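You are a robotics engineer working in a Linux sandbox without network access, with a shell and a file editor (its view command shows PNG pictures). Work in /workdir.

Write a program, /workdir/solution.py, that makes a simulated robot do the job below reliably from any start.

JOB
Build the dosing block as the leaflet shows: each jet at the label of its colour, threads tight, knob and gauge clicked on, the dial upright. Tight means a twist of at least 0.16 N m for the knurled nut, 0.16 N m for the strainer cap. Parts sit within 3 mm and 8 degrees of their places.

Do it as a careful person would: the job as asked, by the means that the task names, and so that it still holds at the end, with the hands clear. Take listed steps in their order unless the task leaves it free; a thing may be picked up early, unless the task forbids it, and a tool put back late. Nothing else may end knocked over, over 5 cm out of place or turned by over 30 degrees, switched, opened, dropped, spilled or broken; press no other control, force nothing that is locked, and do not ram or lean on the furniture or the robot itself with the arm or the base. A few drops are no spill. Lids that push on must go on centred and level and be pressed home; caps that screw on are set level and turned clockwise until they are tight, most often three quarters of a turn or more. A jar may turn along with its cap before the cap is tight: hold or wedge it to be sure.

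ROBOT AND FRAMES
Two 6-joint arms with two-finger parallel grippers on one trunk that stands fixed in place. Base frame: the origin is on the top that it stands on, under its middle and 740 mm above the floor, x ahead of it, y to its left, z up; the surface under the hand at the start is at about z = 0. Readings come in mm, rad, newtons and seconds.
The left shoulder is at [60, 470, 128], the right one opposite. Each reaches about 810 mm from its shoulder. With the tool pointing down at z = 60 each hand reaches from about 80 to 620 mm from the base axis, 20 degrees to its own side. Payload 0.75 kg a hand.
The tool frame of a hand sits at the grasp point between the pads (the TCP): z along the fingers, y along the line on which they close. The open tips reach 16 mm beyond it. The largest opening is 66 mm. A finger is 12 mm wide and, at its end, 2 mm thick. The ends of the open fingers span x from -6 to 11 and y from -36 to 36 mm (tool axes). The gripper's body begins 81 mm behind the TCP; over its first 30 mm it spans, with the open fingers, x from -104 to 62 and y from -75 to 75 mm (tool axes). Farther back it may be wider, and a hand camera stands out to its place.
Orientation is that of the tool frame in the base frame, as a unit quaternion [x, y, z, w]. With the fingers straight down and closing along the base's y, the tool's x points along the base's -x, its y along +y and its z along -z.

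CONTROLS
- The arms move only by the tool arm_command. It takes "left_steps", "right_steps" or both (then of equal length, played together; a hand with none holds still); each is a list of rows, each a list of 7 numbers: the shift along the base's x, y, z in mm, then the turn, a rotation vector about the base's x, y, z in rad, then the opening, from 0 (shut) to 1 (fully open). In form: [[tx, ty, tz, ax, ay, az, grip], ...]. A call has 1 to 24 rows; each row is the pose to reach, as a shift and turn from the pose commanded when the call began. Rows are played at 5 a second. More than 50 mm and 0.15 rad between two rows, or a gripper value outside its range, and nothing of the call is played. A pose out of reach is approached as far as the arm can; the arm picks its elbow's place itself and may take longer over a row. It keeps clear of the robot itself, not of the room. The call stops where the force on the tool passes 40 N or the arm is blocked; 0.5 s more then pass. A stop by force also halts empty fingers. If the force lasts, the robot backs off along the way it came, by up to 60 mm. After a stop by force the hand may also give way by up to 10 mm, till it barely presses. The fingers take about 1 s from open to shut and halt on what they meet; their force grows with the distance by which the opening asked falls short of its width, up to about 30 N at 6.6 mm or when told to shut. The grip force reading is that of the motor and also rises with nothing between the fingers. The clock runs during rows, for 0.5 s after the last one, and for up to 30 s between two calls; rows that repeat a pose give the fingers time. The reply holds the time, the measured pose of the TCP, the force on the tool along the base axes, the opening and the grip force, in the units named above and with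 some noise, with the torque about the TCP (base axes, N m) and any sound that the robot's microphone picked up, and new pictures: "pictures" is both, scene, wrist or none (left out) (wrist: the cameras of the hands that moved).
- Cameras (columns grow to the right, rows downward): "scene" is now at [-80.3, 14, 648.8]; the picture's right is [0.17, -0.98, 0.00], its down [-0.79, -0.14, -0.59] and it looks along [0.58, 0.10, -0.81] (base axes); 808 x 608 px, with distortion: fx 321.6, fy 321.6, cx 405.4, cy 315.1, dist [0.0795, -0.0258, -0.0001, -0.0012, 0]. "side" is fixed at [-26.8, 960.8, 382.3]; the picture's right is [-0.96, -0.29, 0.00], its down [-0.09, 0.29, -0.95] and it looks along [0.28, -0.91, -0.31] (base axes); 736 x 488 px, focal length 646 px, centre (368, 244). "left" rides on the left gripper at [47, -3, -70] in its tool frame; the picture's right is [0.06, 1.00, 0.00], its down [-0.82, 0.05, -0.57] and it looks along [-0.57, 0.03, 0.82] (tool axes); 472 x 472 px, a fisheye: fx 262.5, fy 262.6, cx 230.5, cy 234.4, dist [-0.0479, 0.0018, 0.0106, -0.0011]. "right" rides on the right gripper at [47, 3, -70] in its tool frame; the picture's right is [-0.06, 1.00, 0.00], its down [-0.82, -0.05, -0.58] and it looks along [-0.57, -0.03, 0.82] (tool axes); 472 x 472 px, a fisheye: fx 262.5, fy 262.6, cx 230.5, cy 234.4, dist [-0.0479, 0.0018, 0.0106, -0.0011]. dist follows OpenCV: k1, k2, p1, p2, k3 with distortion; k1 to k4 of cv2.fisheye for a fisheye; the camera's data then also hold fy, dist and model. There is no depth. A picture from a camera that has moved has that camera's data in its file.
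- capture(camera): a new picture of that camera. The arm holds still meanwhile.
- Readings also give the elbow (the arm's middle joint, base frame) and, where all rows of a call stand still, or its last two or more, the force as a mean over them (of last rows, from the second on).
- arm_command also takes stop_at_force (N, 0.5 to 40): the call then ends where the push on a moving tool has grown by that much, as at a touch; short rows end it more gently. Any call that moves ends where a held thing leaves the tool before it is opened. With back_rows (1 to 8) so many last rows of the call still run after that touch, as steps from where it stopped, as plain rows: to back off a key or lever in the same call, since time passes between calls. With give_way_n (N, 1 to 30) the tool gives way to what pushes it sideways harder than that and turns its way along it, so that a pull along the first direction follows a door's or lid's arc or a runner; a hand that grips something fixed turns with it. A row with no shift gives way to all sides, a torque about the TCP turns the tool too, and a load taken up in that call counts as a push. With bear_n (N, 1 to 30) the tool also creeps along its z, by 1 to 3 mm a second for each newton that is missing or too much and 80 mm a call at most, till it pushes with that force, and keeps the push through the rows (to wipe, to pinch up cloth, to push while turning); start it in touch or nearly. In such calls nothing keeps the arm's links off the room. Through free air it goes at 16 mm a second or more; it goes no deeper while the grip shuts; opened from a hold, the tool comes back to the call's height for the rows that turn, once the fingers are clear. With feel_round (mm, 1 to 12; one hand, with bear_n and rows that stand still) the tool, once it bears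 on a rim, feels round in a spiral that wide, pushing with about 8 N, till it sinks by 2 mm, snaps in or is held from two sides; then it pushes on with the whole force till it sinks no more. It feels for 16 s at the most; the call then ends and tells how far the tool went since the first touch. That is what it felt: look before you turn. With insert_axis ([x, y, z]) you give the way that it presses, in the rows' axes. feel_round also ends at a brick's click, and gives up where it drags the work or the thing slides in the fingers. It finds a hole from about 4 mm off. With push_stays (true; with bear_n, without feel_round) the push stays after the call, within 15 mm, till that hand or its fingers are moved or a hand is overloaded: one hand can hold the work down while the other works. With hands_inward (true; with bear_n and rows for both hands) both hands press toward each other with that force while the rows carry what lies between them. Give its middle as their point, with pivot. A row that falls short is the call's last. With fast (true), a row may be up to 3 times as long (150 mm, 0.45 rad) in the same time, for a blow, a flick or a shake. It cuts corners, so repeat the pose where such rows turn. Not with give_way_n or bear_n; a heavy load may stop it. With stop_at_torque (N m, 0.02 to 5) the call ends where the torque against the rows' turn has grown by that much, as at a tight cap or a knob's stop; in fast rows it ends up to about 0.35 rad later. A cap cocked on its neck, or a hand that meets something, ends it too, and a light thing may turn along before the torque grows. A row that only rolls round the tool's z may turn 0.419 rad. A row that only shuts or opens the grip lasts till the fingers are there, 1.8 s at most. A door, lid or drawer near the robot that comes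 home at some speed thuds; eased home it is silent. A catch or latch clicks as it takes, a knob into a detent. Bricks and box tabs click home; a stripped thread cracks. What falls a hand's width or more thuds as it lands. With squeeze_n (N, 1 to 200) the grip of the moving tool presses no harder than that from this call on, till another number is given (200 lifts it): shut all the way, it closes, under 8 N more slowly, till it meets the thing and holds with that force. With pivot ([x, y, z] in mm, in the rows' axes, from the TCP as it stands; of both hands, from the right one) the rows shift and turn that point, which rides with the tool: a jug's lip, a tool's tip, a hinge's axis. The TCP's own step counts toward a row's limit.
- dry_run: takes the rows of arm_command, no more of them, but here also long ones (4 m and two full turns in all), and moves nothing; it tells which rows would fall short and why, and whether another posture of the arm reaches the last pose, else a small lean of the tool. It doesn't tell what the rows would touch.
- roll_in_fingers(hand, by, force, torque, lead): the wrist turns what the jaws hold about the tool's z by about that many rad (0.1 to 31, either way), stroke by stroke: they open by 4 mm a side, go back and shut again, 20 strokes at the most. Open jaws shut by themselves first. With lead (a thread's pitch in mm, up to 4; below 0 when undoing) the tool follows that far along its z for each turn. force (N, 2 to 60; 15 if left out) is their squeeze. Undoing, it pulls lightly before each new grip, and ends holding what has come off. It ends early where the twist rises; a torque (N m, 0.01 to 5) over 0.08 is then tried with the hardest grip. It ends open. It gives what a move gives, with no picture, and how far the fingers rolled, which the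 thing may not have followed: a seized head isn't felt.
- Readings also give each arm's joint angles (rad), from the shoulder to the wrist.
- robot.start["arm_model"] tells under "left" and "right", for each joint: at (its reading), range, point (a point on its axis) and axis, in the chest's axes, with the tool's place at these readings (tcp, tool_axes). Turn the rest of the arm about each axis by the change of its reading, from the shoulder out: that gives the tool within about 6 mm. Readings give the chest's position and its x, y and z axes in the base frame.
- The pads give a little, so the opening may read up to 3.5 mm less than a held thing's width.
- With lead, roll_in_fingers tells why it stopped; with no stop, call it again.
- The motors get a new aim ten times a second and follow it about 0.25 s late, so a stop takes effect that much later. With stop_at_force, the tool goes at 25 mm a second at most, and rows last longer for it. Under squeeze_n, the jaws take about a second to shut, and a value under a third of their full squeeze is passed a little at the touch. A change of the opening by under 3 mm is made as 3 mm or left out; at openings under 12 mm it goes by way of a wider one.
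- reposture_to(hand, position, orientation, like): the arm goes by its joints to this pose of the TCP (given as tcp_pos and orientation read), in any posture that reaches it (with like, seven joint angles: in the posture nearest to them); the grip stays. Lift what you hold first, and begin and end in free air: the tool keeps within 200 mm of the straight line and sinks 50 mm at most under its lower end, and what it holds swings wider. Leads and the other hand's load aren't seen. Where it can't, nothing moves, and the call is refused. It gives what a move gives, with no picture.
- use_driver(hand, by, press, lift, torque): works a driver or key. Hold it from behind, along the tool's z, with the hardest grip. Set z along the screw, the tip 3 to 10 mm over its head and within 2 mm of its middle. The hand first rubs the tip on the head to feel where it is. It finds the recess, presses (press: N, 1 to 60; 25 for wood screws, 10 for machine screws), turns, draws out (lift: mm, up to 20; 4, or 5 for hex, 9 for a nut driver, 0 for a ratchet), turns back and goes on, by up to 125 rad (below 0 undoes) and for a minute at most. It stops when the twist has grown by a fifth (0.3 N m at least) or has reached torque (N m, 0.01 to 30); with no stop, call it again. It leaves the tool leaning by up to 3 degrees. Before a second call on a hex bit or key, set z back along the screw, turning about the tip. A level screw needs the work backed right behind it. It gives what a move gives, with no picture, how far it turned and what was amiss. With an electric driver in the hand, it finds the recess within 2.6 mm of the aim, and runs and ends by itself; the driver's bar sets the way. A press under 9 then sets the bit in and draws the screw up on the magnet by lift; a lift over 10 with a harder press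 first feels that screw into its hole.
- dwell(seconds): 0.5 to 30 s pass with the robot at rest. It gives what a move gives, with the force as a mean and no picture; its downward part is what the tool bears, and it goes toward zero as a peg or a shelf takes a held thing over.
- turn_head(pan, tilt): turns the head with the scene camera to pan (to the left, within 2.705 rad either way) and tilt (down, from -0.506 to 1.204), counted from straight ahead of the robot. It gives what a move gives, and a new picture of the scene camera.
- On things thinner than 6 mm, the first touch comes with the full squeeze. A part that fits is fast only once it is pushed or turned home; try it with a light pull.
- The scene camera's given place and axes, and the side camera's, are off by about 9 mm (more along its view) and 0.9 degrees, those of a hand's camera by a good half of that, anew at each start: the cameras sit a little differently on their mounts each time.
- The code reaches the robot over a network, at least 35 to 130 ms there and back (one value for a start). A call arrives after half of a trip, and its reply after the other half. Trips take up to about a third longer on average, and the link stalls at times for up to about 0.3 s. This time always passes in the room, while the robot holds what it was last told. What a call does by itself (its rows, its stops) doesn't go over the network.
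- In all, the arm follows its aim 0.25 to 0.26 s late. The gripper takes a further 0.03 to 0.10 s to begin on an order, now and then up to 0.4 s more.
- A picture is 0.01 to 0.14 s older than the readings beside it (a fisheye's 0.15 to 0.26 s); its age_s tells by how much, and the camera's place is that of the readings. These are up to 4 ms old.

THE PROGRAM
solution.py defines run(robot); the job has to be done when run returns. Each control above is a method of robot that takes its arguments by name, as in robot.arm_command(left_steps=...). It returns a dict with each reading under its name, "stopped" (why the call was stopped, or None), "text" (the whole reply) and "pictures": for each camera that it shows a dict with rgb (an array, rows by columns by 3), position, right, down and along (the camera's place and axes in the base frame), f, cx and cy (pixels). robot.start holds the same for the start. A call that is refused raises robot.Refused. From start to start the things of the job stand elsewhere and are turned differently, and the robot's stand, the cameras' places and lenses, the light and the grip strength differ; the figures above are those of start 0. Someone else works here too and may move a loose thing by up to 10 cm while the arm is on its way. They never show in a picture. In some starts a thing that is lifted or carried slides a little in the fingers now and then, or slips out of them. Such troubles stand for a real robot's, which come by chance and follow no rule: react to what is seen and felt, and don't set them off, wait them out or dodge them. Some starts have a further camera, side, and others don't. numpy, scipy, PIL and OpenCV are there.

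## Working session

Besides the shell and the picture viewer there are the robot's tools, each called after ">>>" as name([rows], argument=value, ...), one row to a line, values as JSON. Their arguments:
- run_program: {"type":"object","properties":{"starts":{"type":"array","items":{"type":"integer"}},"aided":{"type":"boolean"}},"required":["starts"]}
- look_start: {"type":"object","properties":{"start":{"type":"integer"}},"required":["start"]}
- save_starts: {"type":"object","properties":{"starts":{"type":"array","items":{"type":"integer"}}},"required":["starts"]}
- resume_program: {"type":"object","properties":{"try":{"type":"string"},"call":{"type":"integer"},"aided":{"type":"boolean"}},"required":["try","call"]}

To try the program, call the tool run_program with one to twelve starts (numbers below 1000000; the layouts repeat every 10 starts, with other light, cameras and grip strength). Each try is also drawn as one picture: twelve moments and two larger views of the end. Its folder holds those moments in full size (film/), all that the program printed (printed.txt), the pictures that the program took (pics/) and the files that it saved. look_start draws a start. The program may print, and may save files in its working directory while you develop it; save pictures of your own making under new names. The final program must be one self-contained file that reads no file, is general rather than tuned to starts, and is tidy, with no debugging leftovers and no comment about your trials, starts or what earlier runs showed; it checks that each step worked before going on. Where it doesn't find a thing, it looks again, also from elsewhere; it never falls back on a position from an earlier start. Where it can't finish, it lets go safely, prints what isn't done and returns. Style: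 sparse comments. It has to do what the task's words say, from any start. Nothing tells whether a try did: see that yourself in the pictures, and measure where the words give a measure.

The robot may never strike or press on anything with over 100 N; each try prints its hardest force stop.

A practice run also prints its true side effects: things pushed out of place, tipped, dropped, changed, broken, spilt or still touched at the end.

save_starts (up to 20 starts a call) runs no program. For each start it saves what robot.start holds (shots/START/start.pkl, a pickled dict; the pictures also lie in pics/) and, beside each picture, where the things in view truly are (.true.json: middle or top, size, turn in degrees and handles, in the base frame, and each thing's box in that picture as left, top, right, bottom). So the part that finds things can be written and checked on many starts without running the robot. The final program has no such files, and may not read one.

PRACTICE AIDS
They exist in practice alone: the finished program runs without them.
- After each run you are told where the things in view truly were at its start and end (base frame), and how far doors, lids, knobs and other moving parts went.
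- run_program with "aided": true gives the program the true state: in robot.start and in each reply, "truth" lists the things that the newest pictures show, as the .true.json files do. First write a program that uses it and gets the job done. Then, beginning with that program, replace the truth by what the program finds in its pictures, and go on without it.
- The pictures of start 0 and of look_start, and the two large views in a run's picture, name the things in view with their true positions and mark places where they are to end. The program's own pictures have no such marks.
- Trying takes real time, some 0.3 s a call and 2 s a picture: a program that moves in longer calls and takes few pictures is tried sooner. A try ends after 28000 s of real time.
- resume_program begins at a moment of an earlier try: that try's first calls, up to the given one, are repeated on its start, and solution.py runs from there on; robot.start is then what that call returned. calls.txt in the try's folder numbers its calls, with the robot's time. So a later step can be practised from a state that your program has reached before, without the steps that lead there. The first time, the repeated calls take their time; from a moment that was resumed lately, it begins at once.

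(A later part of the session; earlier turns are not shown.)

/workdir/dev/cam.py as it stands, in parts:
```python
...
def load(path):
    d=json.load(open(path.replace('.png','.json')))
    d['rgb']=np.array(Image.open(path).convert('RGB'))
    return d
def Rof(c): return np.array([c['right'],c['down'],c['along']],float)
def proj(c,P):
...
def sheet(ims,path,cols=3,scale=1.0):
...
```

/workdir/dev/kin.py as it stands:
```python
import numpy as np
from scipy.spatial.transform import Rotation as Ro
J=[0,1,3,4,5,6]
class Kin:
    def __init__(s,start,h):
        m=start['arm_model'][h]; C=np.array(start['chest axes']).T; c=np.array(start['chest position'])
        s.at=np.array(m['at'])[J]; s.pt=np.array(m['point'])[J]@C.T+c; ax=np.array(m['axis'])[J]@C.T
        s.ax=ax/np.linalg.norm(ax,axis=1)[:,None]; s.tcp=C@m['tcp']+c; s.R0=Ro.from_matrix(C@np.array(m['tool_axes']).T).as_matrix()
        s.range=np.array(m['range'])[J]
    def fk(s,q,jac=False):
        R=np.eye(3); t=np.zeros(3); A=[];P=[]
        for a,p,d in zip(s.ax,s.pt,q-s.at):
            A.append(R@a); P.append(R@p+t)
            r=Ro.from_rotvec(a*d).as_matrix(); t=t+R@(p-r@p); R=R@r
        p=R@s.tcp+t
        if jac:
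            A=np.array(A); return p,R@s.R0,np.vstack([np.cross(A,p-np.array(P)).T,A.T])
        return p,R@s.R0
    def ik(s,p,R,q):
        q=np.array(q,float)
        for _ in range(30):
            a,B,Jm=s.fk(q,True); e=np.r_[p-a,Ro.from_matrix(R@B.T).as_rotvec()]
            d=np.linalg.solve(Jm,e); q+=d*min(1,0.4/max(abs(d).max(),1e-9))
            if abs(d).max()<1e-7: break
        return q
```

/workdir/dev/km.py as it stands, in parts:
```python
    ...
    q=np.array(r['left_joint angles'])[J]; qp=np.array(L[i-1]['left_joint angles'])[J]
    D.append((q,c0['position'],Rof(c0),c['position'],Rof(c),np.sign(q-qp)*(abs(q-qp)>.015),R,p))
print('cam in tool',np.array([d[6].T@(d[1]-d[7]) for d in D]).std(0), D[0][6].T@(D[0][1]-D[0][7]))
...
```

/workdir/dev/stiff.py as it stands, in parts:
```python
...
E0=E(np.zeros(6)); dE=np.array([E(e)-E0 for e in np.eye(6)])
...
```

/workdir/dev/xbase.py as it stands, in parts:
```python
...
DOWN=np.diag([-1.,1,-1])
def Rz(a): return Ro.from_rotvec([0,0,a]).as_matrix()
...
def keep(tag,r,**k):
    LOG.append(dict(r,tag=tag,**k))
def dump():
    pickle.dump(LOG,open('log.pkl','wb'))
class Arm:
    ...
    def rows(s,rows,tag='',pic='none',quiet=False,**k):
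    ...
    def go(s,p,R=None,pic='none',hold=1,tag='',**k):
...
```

```bash
cd /workdir/dev; cat >> stiff.py <<'EOF'
print('----')
def wristJ(q,Jm):
    p,R=K.fk(q); w=p-R[:,2]*199.7
    return (Jm[:3]+np.cross(Jm[3:].T,w-p).T)/1000
T=np.array([np.r_[wristJ(q,Jm)[:,:3].T@f,Jm[3:,3:].T@m] for q,Jm,f,m in zip(Q,Js,F,M)])
G=np.array([Jm[2]/400 for Jm in Js])
def res(x): return E0+np.tensordot(x[:6],dE,1)-T*x[6:12]-x[12:18]-G*x[18:24]
o=least_squares(lambda x:np.r_[res(x).ravel(),x[:6]*.1,x[12:]*.1],np.zeros(24)); x=o.x
print(res(x).std(0),'cmd',x[:6],'K',1000/x[6:12],'\n bias',x[12:18],'grav',x[18:])
e=E0+np.tensordot(x[:6],dE,1)
for i in range(4,16): print(e[i],T[i])
EOF
python3 stiff.py | sed -n '/----/,$p'
```

```text
----
[1.97 3.69 5.69 2.01 4.68 3.57] cmd [ 0.    0.16  6.73 -2.68 -1.57 -0.01] K [-1490.19   127.81   127.44    42.28    57.42    44.81] 
 bias [ 0.99  7.84  6.45  0.52 -9.91 -0.2 ] grav [  0.    -5.5  -13.83 -21.39   4.16   0.04]
[ 2.78 35.21  1.75 -3.18  0.1  -1.63] [-0.1   2.1  -0.87 -0.05  0.22  0.01]
[ 4.19  6.66 10.82 -3.93 -6.16  5.2 ] [-0.15 -1.42 -0.84 -0.09  0.25  0.01]
[ 4.78 30.9  13.15 -2.9  -9.01 -2.92] [ 0.16  1.95 -0.94 -0.01  0.17 -0.03]
[  1.63  27.27  15.21  -1.92 -13.11  -0.63] [-0.04  2.18 -0.88 -0.05  0.21 -0.04]
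[-2.41  7.34 17.65  0.63 -6.2   1.25] [ 0.12 -0.93  1.11 -0.11 -0.17  0.02]
[ 0.05  4.9   9.68  1.11 -3.55  2.56] [-0.12 -1.28 -0.83 -0.05  0.19 -0.02]
[-0.41 32.66  5.47  2.71 -4.33 -5.32] [ 0.01  2.05 -0.89  0.01  0.22 -0.01]
[-0.83 24.69 11.78  4.62 -4.2  -4.3 ] [ 0.09  1.96 -0.9   0.05  0.17 -0.02]
[  2.08   3.76  28.99  -0.19 -17.86   9.92] [ 0.03 -0.98  1.01  0.08 -0.19  0.03]
[ 2.14  9.52 11.45  0.44 -6.03  5.32] [ 0.17 -1.32 -0.3  -0.14  0.2  -0.02]
[-0.92 31.22  9.63  1.63 -6.97 -4.6 ] [ 0.04  2.08 -0.92 -0.08  0.23 -0.04]
[-1.03 31.25  7.41  3.27 -6.83 -4.9 ] [ 0.07  2.07 -0.91  0.05  0.18  0.01]
```

```bash
cd /workdir && cat dev/xbase.py dev/kin.py > solution.py; cat >> solution.py <<'EOF'
def run(robot):
    keep('start',robot.start)
    L=Arm(robot,'left'); L.R=DOWN
    _r=L.rows; L.rows=lambda rows,tag='',pic='none',**k:_r(rows,tag,pic,True,**k)
    K=Kin(robot.start,'left')
    T=np.array([330,140,140.])
    def dither(amps):
        q=K.ik(L.p,L.R,np.array(L.last['left_joint angles'])[J]); rows=[]
        for a in amps:
            p,R=K.fk(q+a*np.array([2,14,8,3,4,3])/1000)
            rows.append([*(p-L.p),*Ro.from_matrix(R@L.R.T).as_rotvec(),1])
        L.rows(rows,'dith')
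    for rep in range(2):
        for d in ([0,0,60],[-80,100,0],[60,-40,20],[-50,-60,30]):
            L.go(T+d,tag='away'); L.go(T,tag='back',hold=2)
            for k in range(3): L.go(T,tag='hold',hold=3)
    for rep in range(2):
        for d in ([0,0,60],[-80,100,0],[60,-40,20],[-50,-60,30]):
            L.go(T+d,tag='away'); L.go(T,tag='back',hold=2)
            dither([1.8,-1.6,1.45,-1.3,1.2,-1.1,1,-.9,.8,0,0] if rep==0 else [1.5,1.5,-1.3,-1.3,1.1,1.1,-.9,-.9,.7,.7,0,0])
            L.go(T,tag='hold',hold=3)
    # press on the table with shut fingers
    L.g=0; L.go([200,190,140]); L.go([170,150,60],hold=3,tag='press')
    for z in (30,20,15,10,5,0,-5,-10,-15,-20,-10,0,10,20,40): L.go([170,150,z],hold=3,tag='press')
    L.go([170,150,150])
    dump()
EOF
```

```text
(no output)
```

>>> run_program(starts=[0], aided=true)

```text
start 0: the program ran to its end; ended at 141 s after 90 calls; force stops 2, the hardest at 51 N; side effects: none; picture: runs/006_start0/film.png
truly, at the start (base frame, mm): dosing block middle [315.0, 106.0, 30.0], turned -166.0 degrees; check valve middle [405.0, 417.0, 17.0], turned -90.0 degrees; green jet middle [330.0, 293.0, 13.0], turned -90.0 degrees; hose tail middle [223.0, 487.0, 22.0], turned 121.0 degrees; check valve middle [405.0, 355.0, 17.0], turned -90.0 degrees; blue jet middle [292.0, 442.0, 13.0], turned 66.0 degrees; hose tail middle [161.0, 328.0, 22.0], turned 124.0 degrees; check valve middle [405.0, 293.0, 17.0], turned -90.0 degrees; red jet middle [318.0, 372.0, 13.0], turned 178.0 degrees; hose tail middle [170.0, 262.0, 22.0], turned 39.0 degrees; mesh strainer middle [330.0, -115.0, 24.0], turned -90.0 degrees; knurled nut middle [405.0, -107.0, 23.0], turned -90.0 degrees; knurled nut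 middle [405.0, -175.0, 23.0], turned -90.0 degrees; knurled nut middle [405.0, -243.0, 23.0], turned -90.0 degrees; strainer cap middle [337.0, -205.0, 26.0], turned -4.0 degrees; flow knob middle [227.0, -142.0, 15.0], turned 34.0 degrees
truly, at the end (base frame, mm): dosing block middle [315.0, 106.0, 30.0], turned -166.0 degrees; check valve middle [405.0, 417.0, 17.0], turned -90.0 degrees; green jet middle [330.0, 293.0, 13.0], turned -90.0 degrees; hose tail middle [223.0, 487.0, 22.0], turned 121.0 degrees; check valve middle [405.0, 355.0, 17.0], turned -90.0 degrees; blue jet middle [292.0, 442.0, 13.0], turned 66.0 degrees; hose tail middle [161.0, 328.0, 22.0], turned 124.0 degrees; check valve middle [405.0, 293.0, 17.0], turned -90.0 degrees; red jet middle [318.0, 372.0, 13.0], turned 178.0 degrees; hose tail middle [170.0, 262.0, 22.0], turned 39.0 degrees; mesh strainer middle [330.0, -115.0, 24.0], turned -90.0 degrees; knurled nut middle [405.0, -107.0, 23.0], turned -90.0 degrees; knurled nut middle [405.0, -175.0, 23.0], turned -90.0 degrees; knurled nut middle [405.0, -243.0, 23.0], turned -90.0 degrees; strainer cap middle [337.0, -205.0, 26.0], turned -4.0 degrees; flow knob middle [227.0, -142.0, 15.0], turned 34.0 degrees
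```

```bash
cd /workdir/dev; cat > a6.py <<'EOF'
import pickle,numpy as np
from kin import *
np.set_printoptions(suppress=True,linewidth=200,precision=1)
L=pickle.load(open('../runs/006_start0/log.pkl','rb'))
K=Kin(L[0],'left')
for i,r in enumerate(L[1:]):
    if r['tag']=='away' or (20<i<40): continue
    q=np.array(r['left_joint angles'])[J]; e=(q-K.ik(r['cp'],r['cR'],q))*1000
    print(r['tag'][:5],int(r['cp'][2]),np.array(r['left_tcp_pos'])-r['cp'],np.round(e).astype(int),r['left_ft_force'],r['left_wrist_torque'][1],r['stopped'] or '')
print([l for l in L[-9]['text'].split('\n') if 'top' in l or 'force' in l])
EOF
python3 a6.py
```

```text
back 140 [-1.8  1.6  1.6] [ 3 -4 -1 -4 13  1] [1.0, -0.8, 3.1] 0.2 
hold 140 [-1.8  1.7  1.3] [ 3 -4 -1 -4 13  1] [-0.7, -1.4, 3.2] 0.2 
hold 140 [-1.9  1.9  0.9] [ 2 -4  1 -4 13  1] [0.6, -0.6, 3.0] 0.2 
hold 140 [-1.9  2.   0.6] [ 2 -2  1 -4 13  1] [0.0, -0.7, 2.7] 0.17 
back 140 [-2.6  2.6 -1.1] [ 3  0  4 -4 13  4] [-5.1, 6.1, -1.8] -0.04 
hold 140 [-2.6  2.5 -1.1] [ 3  0  4 -4 13  4] [-3.9, 4.9, -1.5] 0.02 
hold 140 [-2.5  2.4 -1. ] [ 3  0  2 -4 13  4] [-4.4, 4.3, -0.1] 0.04 
hold 140 [-2.4  2.3 -1. ] [ 3  0  2 -4 13  4] [-2.7, 5.0, 0.1] 0.02 
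back 140 [ 0.2  1.8 -8.3] [-2 23 -6 -4 15 -1] [7.3, -8.7, 0.7] 0.08 
hold 140 [ 0.1  1.8 -8.2] [ 0 23 -5 -4 15 -1] [6.1, -7.8, 0.7] 0.07 
hold 140 [-0.1  1.9 -8.1] [ 0 23 -5 -4 13 -1] [7.5, -7.1, 0.1] 0.06 
hold 140 [-0.2  1.9 -8. ] [ 0 21 -5 -4 13 -1] [5.6, -7.3, 1.0] 0.04 
back 140 [ 0.2 -0.1 -7.8] [  2  28 -13  -4  18   6] [6.7, -8.7, 0.0] 0.07 
hold 140 [ 0.1  0.  -7.8] [  2  26 -13  -4  18   6] [6.2, -8.7, 0.8] 0.1 
hold 140 [ 0.   0.1 -7.6] [  2  26 -12  -4  18   6] [5.6, -7.7, -0.3] 0.09 
hold 140 [-0.1  0.2 -7.5] [  2  26 -12  -4  18   6] [6.6, -7.4, 0.4] 0.11 
back 140 [-0.9  1.7  2.7] [ 2 -2 -6 -4 17  3] [1.6, -1.7, 2.7] 0.14 
dith 140 [-1.7  1.9 -5.2] [ 2 12  1 -3 15  3] [-2.5, 1.8, -1.7] -0.19 
hold 140 [-1.6  1.9 -5.1] [ 2 12 -1 -3 15  3] [-1.5, 2.6, -1.3] -0.13 
back 140 [-1.6  3.3 -1.5] [ 0  0  4 -3 11  3] [-4.7, 7.5, -2.5] -0.11 
dith 139 [-2.1  2.  -5.3] [ 2 12  1 -1 13  3] [-4.2, 5.2, -2.5] -0.15 
hold 140 [-2.1  1.9 -5.1] [ 2 12 -1 -1 15  3] [-3.3, 5.2, -2.7] -0.17 
back 140 [ 0.3  0.1 -8.1] [  0  31 -19  -1  25  -1] [7.3, -9.3, 0.5] 0.13 
dith 140 [-0.4  0.4 -7.2] [ 2 21 -8 -3 13  3] [1.6, -2.6, 0.1] 0.17 
hold 140 [-0.3  0.4 -7.1] [ 2 21 -8 -3 13  3] [1.6, -2.4, -0.2] 0.14 
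back 140 [-1.3  0.4 -8.7] [ 3 23 -3 -3 11  8] [7.7, -8.9, 1.0] 0.17 
dith 140 [-1.5  1.5 -6.9] [ 2 17 -1 -3 15  3] [2.1, -2.3, 0.3] 0.2 
hold 140 [-1.4  1.5 -6.8] [ 2 17 -1 -3 13  3] [2.4, -2.5, 0.2] 0.21 
back 140 [-1.4  1.4  1.1] [ 2  2 -6 -3 18  3] [2.6, -2.7, 2.9] 0.18 
dith 139 [-0.9  1.6 -4.6] [ 0 14 -5 -3 17  3] [-2.3, 1.9, -2.1] -0.18 
hold 140 [-0.8  1.6 -4.4] [ 0 14 -5 -3 17  3] [-2.0, 1.9, -2.0] -0.13 
back 140 [-2.7  4.8 -2. ] [-2 -5 15 -3  8 -1] [-6.2, 7.6, -3.2] -0.19 
dith 140 [-1.4  1.3 -6. ] [ 2 17 -5 -4 17  3] [-2.1, 2.1, -3.2] -0.14 
hold 140 [-1.4  1.2 -5.7] [ 2 17 -6 -4 17  3] [-0.7, 2.1, -2.3] -0.16 
back 140 [ 0.2  1.  -8.9] [  0  28 -10  -4  18  -3] [7.0, -9.3, 0.3] 0.07 
dith 140 [-2.3  1.7 -5.4] [ 2 10  2 -1 11  4] [-0.7, -1.3, -0.8] 0.19 
hold 140 [-2.2  1.7 -5.3] [ 2 10  2 -3 11  4] [0.4, -1.2, 0.1] 0.21 
back 140 [ 1.1  1.5 -9.4] [-4 24 -5 -3 10  3] [7.0, -8.8, 0.3] 0.17 
dith 140 [-0.5  1.7 -6.2] [ 0 17 -3 -4 13 -1] [-0.7, 0.3, -2.4] -0.14 
hold 140 [-0.4  1.6 -6.1] [ 0 16 -3 -4 13 -1] [-0.3, 0.1, -2.2] -0.13 
 140 [-2.5 -0.1 -1. ] [  9  14 -12  -3  22   5] [3.3, -7.8, 0.7] 0.16 
press 60 [-0.4  2.2  2.2] [ 0 -4 -2 -3 17 -1] [0.4, -0.3, 4.1] 0.11 
press 30 [-0.4  1.9  3.5] [ 2 -8 -2 -3 17 -1] [1.2, -1.1, 3.5] 0.15 
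press 20 [-0.2  1.6  3.5] [ 2 -8 -3 -3 17 -1] [0.9, -1.8, 4.2] 0.13 
press 15 [-0.4  1.5  2.9] [ 2 -6 -2 -3 15 -1] [0.5, -0.4, 2.5] 0.13 
press 10 [-0.5  1.4  6.7] [  2 -17  -6  -3  29   1] [-0.5, 2.1, 17.0] 0.15 
press 5 [-0.6  1.4 11.6] [  2 -30  -8  -4  41   1] [-3.0, 6.7, 30.3] 0.18 
press 0 [ 0.4  3.5 17.3] [ -3 -48  -6  -3  57  -1] [0.1, 1.3, 1.8] -0.05 stopped in row 2 (left hand): the force on the tool passed its limit at 50 N (the readings are from after the stop); the commanded pose is now the measured one
press -5 [ 0.3  2.2 22. ] [ -2 -58 -10  -3  66  -1] [-1.9, 7.1, 15.8] 0.03 
press -10 [ 0.3  2.2 26.9] [ -2 -71 -13  -3  82  -1] [-4.1, 9.9, 31.7] 0.12 
press -15 [ 0.3  2.6 32.2] [ -2 -85 -17  -3  99  -2] [-0.6, 2.4, 1.4] -0.14 stopped in row 2 (left hand): the force on the tool passed its limit at 51 N (the readings are from after the stop); the commanded pose is now the measured one
press -20 [ 0.3  2.2 37.1] [ -2 -98 -20  -1 114  -4] [-2.9, 4.7, 11.4] 0.02 
press -10 [-0.1  4.6 27.8] [ -3 -73 -15  -1  99  -4] [-1.3, 1.9, -4.4] -0.13 
press 0 [-0.2  5.2 25.3] [ -3 -63 -18  -1  99  -4] [0.1, -0.2, -5.4] -0.13 
press 10 [ 0.1  4.9 25.7] [ -3 -60 -25  -1 100  -4] [0.7, -0.1, -5.7] -0.13 
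press 20 [ 0.3  4.2 25.1] [ -3 -55 -29  -1  99  -4] [0.3, -0.7, -5.6] -0.1 
press 40 [ 0.5  4.2 23.9] [ -3 -47 -31  -3  97  -4] [-0.5, -0.5, -5.0] -0.11 
 150 [ 1.5  1.6 25.5] [ -5 -10 -77  -3 105  -4] [0.4, -0.8, -4.9] -0.11 
['left_ft_force: [-4.1, 9.9, 31.7]', 'left_mean force: [-3.8, 10.49, 31.28]', 'left_grip_force: 0.1', 'right_ft_force: [-0.8, -0.5, -0.2]', 'right_mean force: [-0.07, 0.18, -0.08]', 'right_grip_force: 0.1', 'stops so far: 1, the hardest at 50 N']
```

```bash
cd /workdir && cat dev/xbase.py dev/kin.py > solution.py; cat >> solution.py <<'EOF'
def run(robot):
    keep('start',robot.start)
    L=Arm(robot,'left'); L.R=DOWN
    _r=L.rows; L.rows=lambda rows,tag='',pic='none',**k:_r(rows,tag,pic,True,**k)
    L.go([280,640,260],Rz(0.3)@DOWN)
    L.go([90,700,230],Rz(0.3)@DOWN,hold=3)
    keep('side',robot.capture(camera='side'))
    L.go([90,700,230],Rz(0.3+1.57)@DOWN,hold=3)
    keep('side',robot.capture(camera='side'))
    L.g=0.4; L.go(L.p,hold=6)
    keep('side',robot.capture(camera='side'))
    L.g=0; L.go(L.p,hold=6)
    keep('side',robot.capture(camera='side'))
    dump()
EOF
```

```text
(no output)
```

>>> run_program(starts=[0], aided=true)

```text
start 0: the program ran to its end; ended at 13 s after 9 calls; force stops 0; side effects: none; picture: runs/007_start0/film.png
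truly, at the start (base frame, mm): dosing block middle [315.0, 106.0, 30.0], turned -166.0 degrees; check valve middle [405.0, 417.0, 17.0], turned -90.0 degrees; green jet middle [330.0, 293.0, 13.0], turned -90.0 degrees; hose tail middle [223.0, 487.0, 22.0], turned 121.0 degrees; check valve middle [405.0, 355.0, 17.0], turned -90.0 degrees; blue jet middle [292.0, 442.0, 13.0], turned 66.0 degrees; hose tail middle [161.0, 328.0, 22.0], turned 124.0 degrees; check valve middle [405.0, 293.0, 17.0], turned -90.0 degrees; red jet middle [318.0, 372.0, 13.0], turned 178.0 degrees; hose tail middle [170.0, 262.0, 22.0], turned 39.0 degrees; mesh strainer middle [330.0, -115.0, 24.0], turned -90.0 degrees; knurled nut middle [405.0, -107.0, 23.0], turned -90.0 degrees; knurled nut middle [405.0, -175.0, 23.0], turned -90.0 degrees; knurled nut middle [405.0, -243.0, 23.0], turned -90.0 degrees; strainer cap middle [337.0, -205.0, 26.0], turned -4.0 degrees; flow knob middle [227.0, -142.0, 15.0], turned 34.0 degrees
truly, at the end (base frame, mm): dosing block middle [315.0, 106.0, 30.0], turned -166.0 degrees; check valve middle [405.0, 417.0, 17.0], turned -90.0 degrees; green jet middle [330.0, 293.0, 13.0], turned -90.0 degrees; hose tail middle [223.0, 487.0, 22.0], turned 121.0 degrees; check valve middle [405.0, 355.0, 17.0], turned -90.0 degrees; blue jet middle [292.0, 442.0, 13.0], turned 66.0 degrees; hose tail middle [161.0, 328.0, 22.0], turned 124.0 degrees; check valve middle [405.0, 293.0, 17.0], turned -90.0 degrees; red jet middle [318.0, 372.0, 13.0], turned 178.0 degrees; hose tail middle [170.0, 262.0, 22.0], turned 39.0 degrees; mesh strainer middle [330.0, -115.0, 24.0], turned -90.0 degrees; knurled nut middle [405.0, -107.0, 23.0], turned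 -90.0 degrees; knurled nut middle [405.0, -175.0, 23.0], turned -90.0 degrees; knurled nut middle [405.0, -243.0, 23.0], turned -90.0 degrees; strainer cap middle [337.0, -205.0, 26.0], turned -4.0 degrees; flow knob middle [227.0, -142.0, 15.0], turned 34.0 degrees
```

```bash
cd /workdir/dev; python3 -c "
import pickle,numpy as np
from cam import *
from scipy.spatial.transform import Rotation as Ro
L=[r for r in pickle.load(open('../runs/007_start0/log.pkl','rb')) if r['tag']=='side']
ims=[]
for n,r in enumerate(L[:3]):
    c=r['pictures']['side']; p=np.array(r['left_tcp_pos']); R=Ro.from_quat(r['left_orientation']).as_matrix()
    a,b=np.meshgrid(np.arange(-115,115,.4),np.arange(-170,40,.4))
    P=p+a.reshape(-1,1)*R[:,0 if n==0 else 1]+b.reshape(-1,1)*R[:,2]
    u=proj(c,P); im=cv2.remap(c['rgb'],u[:,0].reshape(a.shape).astype('f4'),u[:,1].reshape(a.shape).astype('f4'),cv2.INTER_CUBIC)
    im=(255*(im/255.)**.55).astype('u1')
    for v in range(-100,101,20):
        x=int((v+115)/.4); im[::3,x]=(255,0,0); cv2.putText(im,str(v),(x-12,520),0,.4,(255,255,0),1)
    for v in range(-160,40,20):
        y=int((v+170)/.4); im[y,::3]=(255,0,0); cv2.putText(im,str(v),(0,y),0,.4,(255,255,0),1)
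    ims.append(im); print(r['left_opening'])
sheet(ims,'../pics/t.png',3)
"
```

```text
Traceback (most recent call last):
  File "<string>", line 8, in <module>
    c=r['pictures']['side']; p=np.array(r['left_tcp_pos']); R=Ro.from_quat(r['left_orientation']).as_matrix()
                                        ~^^^^^^^^^^^^^^^^
KeyError: 'left_tcp_pos'
```

View /workdir/pics/t.png

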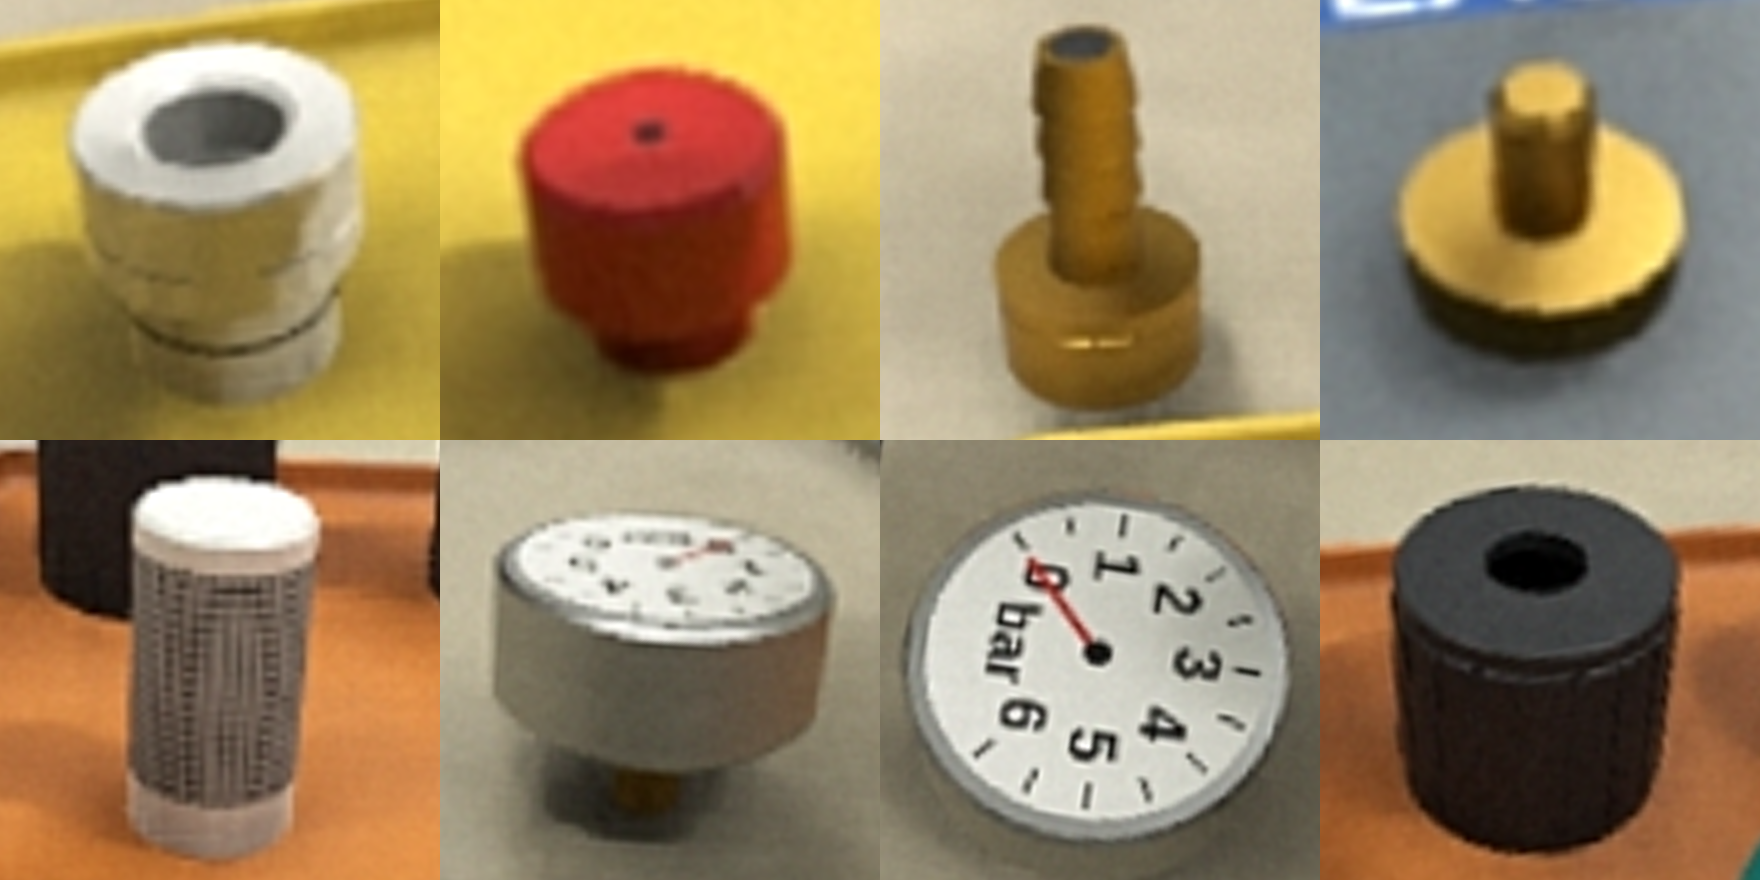

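```bash
cd /workdir/dev; python3 -c "
import pickle,numpy as np
from cam import *
from scipy.spatial.transform import Rotation as Ro
A=pickle.load(open('../runs/007_start0/log.pkl','rb'))
L=[(A[i-1],r) for i,r in enumerate(A) if r['tag']=='side']
print(L[0][1].keys())
ims=[]
for n,(r,cc) in enumerate(L[:3]):
    c=cc['pictures']['side']; p=np.array(r['left_tcp_pos']); R=Ro.from_quat(r['left_orientation']).as_matrix()
    a,b=np.meshgrid(np.arange(-115,115,.5),np.arange(-170,40,.5))
    P=p+a.reshape(-1,1)*R[:,0 if n==0 else 1]+b.reshape(-1,1)*R[:,2]
    u=proj(c,P); im=cv2.remap(c['rgb'],u[:,0].reshape(a.shape).astype('f4'),u[:,1].reshape(a.shape).astype('f4'),cv2.INTER_CUBIC)
    im=(255*(im/255.)**.55).astype('u1')
    for v in range(-100,101,20):
        x=int((v+115)/.5); im[::3,x]=(255,0,0); cv2.putText(im,str(v),(x-12,415),0,.35,(0,0,255),1)
    for v in range(-160,40,20):
        y=int((v+170)/.5); im[y,::3]=(255,0,0); cv2.putText(im,str(v),(0,y),0,.35,(0,0,255),1)
    ims.append(im); print(r['left_opening'])
sheet(ims,'../pics/grip.png',3)
"
```

```text
dict_keys(['stopped', 'text', 'taken', 'truth', 'pictures', 'tag'])
66.0
66.0
26.1
```

View /workdir/pics/grip.png

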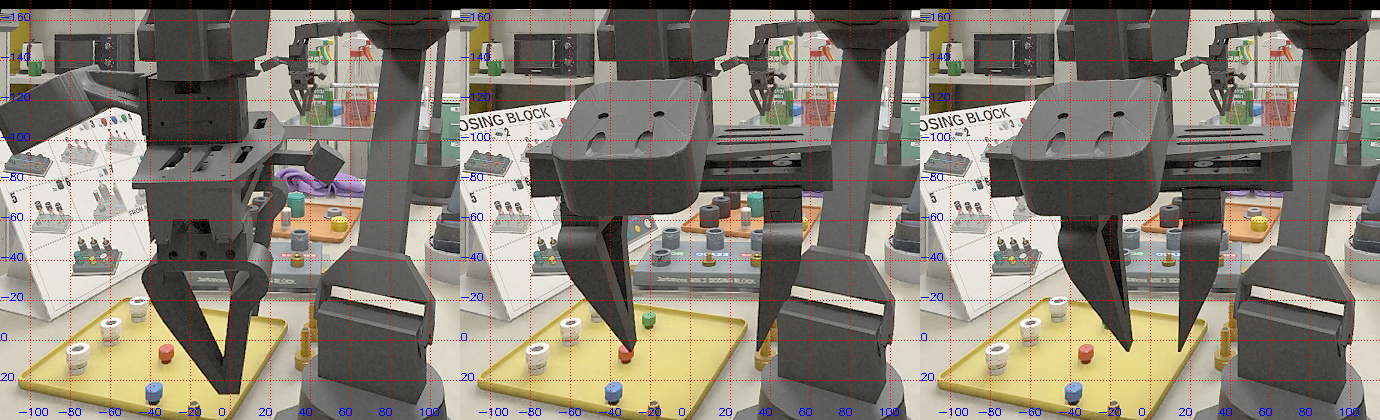

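```bash
cd /workdir/dev; cat > fing.py <<'EOF'
import pickle,numpy as np
from cam import *
from scipy.spatial.transform import Rotation as Ro
from scipy.optimize import least_squares
from scipy.ndimage import map_coordinates as mc
np.set_printoptions(suppress=True,linewidth=200,precision=2)
def toolcam(r,h):
    c=r['pictures'][h]; R=Ro.from_quat(r[h+'_orientation']).as_matrix(); M=Rof(c)@R
    return dict(c,position=R.T@(c['position']-np.array(r[h+'_tcp_pos'])),right=M[0],down=M[1],along=M[2],gap=r[h+'_opening'],h=h)
V=[]
for s in range(20):
    r=pickle.load(open(f'../shots/{s}/start.pkl','rb'))
    for h in('left','right'): V.append([toolcam(r,h)])
for h in('left','right'):
    A=[v[0] for v in V if v[0]['h']==h]
    print(h,np.mean([a['position'] for a in A],0),np.std([a['position'] for a in A],0),np.round(np.mean([Rof(a) for a in A],0),4).tolist())
L=pickle.load(open('../runs/005_start0/log.pkl','rb'))
V[0]=V[0]+[toolcam(L[i],'left') for i in(20,21,22,23)]
print([v['gap'] for v in V[0]])
if __name__=='__main__':
    sheet([(255*(c['rgb'][150:330,60:400]/255.)**.5).astype('u1') for c in (V[0][1],V[0][3])],'../pics/t.png',2,2.6)
EOF
python3 fing.py
```

```text
left [ 47.44  -2.86 -69.83] [0.71 0.67 0.17] [[0.0599, 0.9982, 0.0], [-0.8171, 0.049, -0.5743], [-0.5733, 0.0344, 0.8186]]
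right [ 47.29   2.93 -70.92] [0.33 0.34 0.17] [[-0.0606, 0.9982, -0.0002], [-0.8171, -0.0497, -0.5743], [-0.5733, -0.0347, 0.8186]]
[66.0, 66.0, 50.2, 33.0, 15.8]
```

View /workdir/pics/t.png

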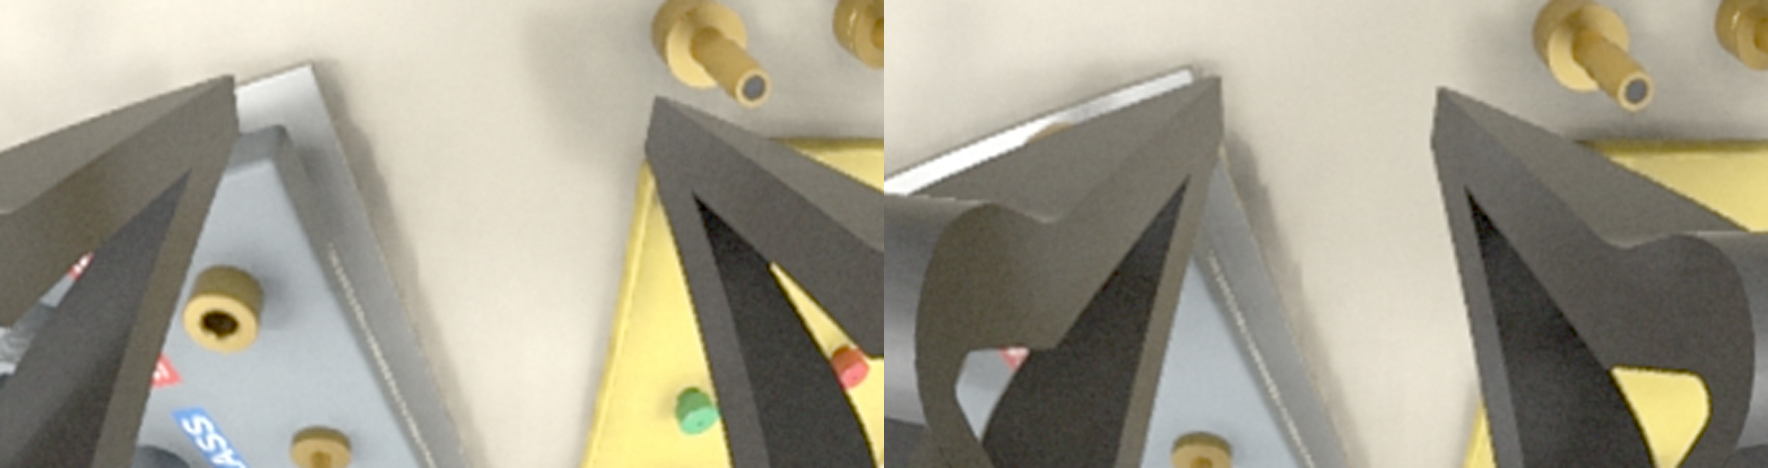

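```bash
cd /workdir/dev; cat > fing2.py <<'EOF'
from fing import *
N='xa xb zt kb yb t0 ka m y0'.split(); g=np.array([5,-5,16,.42,0,1,.42,.4,0.])
def model(g,gap):
    xa,xb,zt,kb,yb,t0,ka,m,y0=g; P=[];T=[];O=[]
    for s in(-1,1):
        for a,b,n,o in(((xa,0,zt),(xb,0,zt),5,(0,-1,0)),((xb,0,zt),(xb-kb*36,yb,zt-36),14,(0,-1,0)),((xa,t0,zt),(xa+ka*22,t0+m*22,zt-22),14,(1,0,1))):
            t=np.linspace(0,1,n+2)[1:-1,None]; f=np.array([1,s,1])
            P.append((np.array(a)*(1-t)+np.array(b)*t+[0,gap/2+y0,0])*f); T.append(np.tile((np.array(b)-a)*f/20,(n,1))); O.append(np.tile(o*f,(n,1)))
    return map(np.concatenate,(P,T,O))
def moved(c,x):
    R=Rof(c)@Ro.from_rotvec(x[3:]).as_matrix().T
    return dict(c,position=np.array([47.3,-3 if c['h']=='left' else 3,-70.3])+x[:3],right=R[0],down=R[1],along=R[2])
def measure(c,g,reach):
    P,T,O=model(g,c['gap']); uv=proj(c,P); t=proj(c,P+T*.1)-uv; n=np.c_[t[:,1],-t[:,0]]; n/=np.linalg.norm(n,axis=1)[:,None]
    n*=np.sign(((proj(c,P+O*.1)-uv)*n).sum(1))[:,None]
    s=np.arange(-reach-1,reach+1.01,.25); X=uv[:,None]+n[:,None]*s[None,:,None]
    pr=mc(c['sm'],[X[...,1],X[...,0]],order=1); r=(pr[:,6:]-pr[:,:-6])*(pr[:,:-6]<110); s=s[3:-3]
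    k=r.argmax(1); i=np.arange(len(k)); kk=np.clip(k,1,len(s)-2)
    a,b,cc=r[i,kk-1],r[i,kk],r[i,kk+1]; off=s[kk]+.25*np.clip(.5*(a-cc)/np.minimum(a-2*b+cc,-1e-6),-1,1)
    return uv+n*off[:,None],n,(b>12)&(k==kk)
PR=np.array([1/3,1/3,1/3,1/.007,1/.007,1/.007])*.3
X=[]
for v in V:
    for c in v: c['sm']=cv2.GaussianBlur(c['rgb'].astype('f4').max(2),(0,0),.7)
    x=np.zeros(6)
    for reach in(35,25,15,8,4):
        c=v[0]; uv,n,ok=measure(moved(c,x),g,reach); P=next(model(g,66))
        x=least_squares(lambda x:np.r_[((proj(moved(c,x),P[ok])-uv[ok])*n[ok]).sum(1),x*PR*3],x,loss='soft_l1',f_scale=reach/6,x_scale=1/PR).x
    X.append(x)
X=np.array(X)
for it in range(8):
    M=[[measure(moved(c,x),g,4 if it<4 else 2) for c in v] for v,x in zip(V,X)]
    def one(g,x,v,m): return np.concatenate([((proj(moved(c,x),next(model(g,c['gap']))[ok])-uv[ok])*n[ok]).sum(1) for c,(uv,n,ok) in zip(v,m)])
    H=np.eye(len(g))*.01; H[2,2]=1e6; bb=np.zeros(len(g)); per=[]
    for v,x,m in zip(V,X,M):
        r=one(g,x,v,m); w=1/(1+(r/(1.5 if it<3 else .5))**2)
        A=np.array([(one(g+e*1e-3,x,v,m)-r)/1e-3 for e in np.eye(len(g))]).T; B=np.array([(one(g,x+e*1e-5,v,m)-r)/1e-5 for e in np.eye(6)]).T
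        Bi=np.linalg.inv(B.T@(B*w[:,None])+np.diag(PR**2)); AB=A.T@(B*w[:,None]); br=B.T@(w*r)+PR**2*x
        H+=A.T@(A*w[:,None])-AB@Bi@AB.T; bb+=A.T@(w*r)-AB@Bi@br; per.append((Bi,AB,br,np.median(abs(r))))
    dg=-np.linalg.solve(H,bb); g=g+dg
    X=np.array([x-Bi@(br+AB.T@dg) for x,(Bi,AB,br,_) in zip(X,per)])
print(dict(zip(N,np.round(g,2).tolist()))); print('res',np.array([p[3] for p in per]))
Xd=X*[1,1,1,57.3,57.3,57.3]; print(Xd[:2],'\nmean',Xd.mean(0),'std',Xd.std(0),'max',abs(Xd).max(0))
EOF
python3 fing2.py | tail -8
sed -e "s/D.append((q,c0\['position'\],/D.append((q,p+Rof(c0).T@np.array([[0.0599,0.9982,0.0],[-0.8171,0.049,-0.5743],[-0.5733,0.0344,0.8186]])@[47.3,-3,-70.3],/" km.py > km2.py; python3 km2.py | sed -n 2,7p
```

```text
right [ 47.29   2.93 -70.92] [0.33 0.34 0.17] [[-0.0606, 0.9982, -0.0002], [-0.8171, -0.0497, -0.5743], [-0.5733, -0.0347, 0.8186]]
[66.0, 66.0, 50.2, 33.0, 15.8]
{'xa': 9.41, 'xb': -0.15, 'zt': 16.0, 'kb': 0.34, 'yb': 3.22, 't0': 3.06, 'ka': 0.23, 'm': 0.35, 'y0': 0.13}
res [0.14 0.08 0.12 0.13 0.13 0.13 0.07 0.06 0.06 0.07 0.09 0.1  0.07 0.19 0.12 0.09 0.13 0.17 0.08 0.59 0.07 0.09 0.07 0.11 0.08 0.17 0.08 0.06 0.11 0.12 0.1  0.08 0.08 0.05 0.09 0.06 0.11 0.25 0.08
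 0.45]
[[ 3.07  0.08 -9.56 -0.21  0.36  0.29]
 [ 4.53  3.9   2.76  0.32  0.13 -0.53]] 
mean [-0.   -0.98  1.15 -0.11  0.02 -0.77] std [5.01 3.99 5.86 0.59 0.65 2.05] max [ 9.62 14.01 10.79  2.5   2.34  8.61]
(0, 0, 0) rms [0.3  0.34 0.26 0.09 0.09 0.04]
  off [ -5.39   2.83   0.71 -12.26  57.14 -33.17] cam [ 1.52  1.93 -8.72  0.1   4.8  33.34] 
  grav [-0.  0. -0.  0.  0. -0.] lash [ 0. -0. -0. -0.  0.  0.] blk [ 8.03 -2.38 -3.92  0.    0.    0.  ]
(1, 0, 0) rms [0.3  0.33 0.2  0.09 0.08 0.04]
  off [ -5.71  11.64   2.99 -12.12  57.12 -34.99] cam [ 1.53  1.86 -8.31  0.11  4.89 31.92] 
  grav [-0.   -8.52 -1.96 12.26  6.03 -0.03] lash [ 0.  0. -0. -0.  0.  0.] blk [ 8.07 -2.65 -3.54  0.    0.    0.  ]
```

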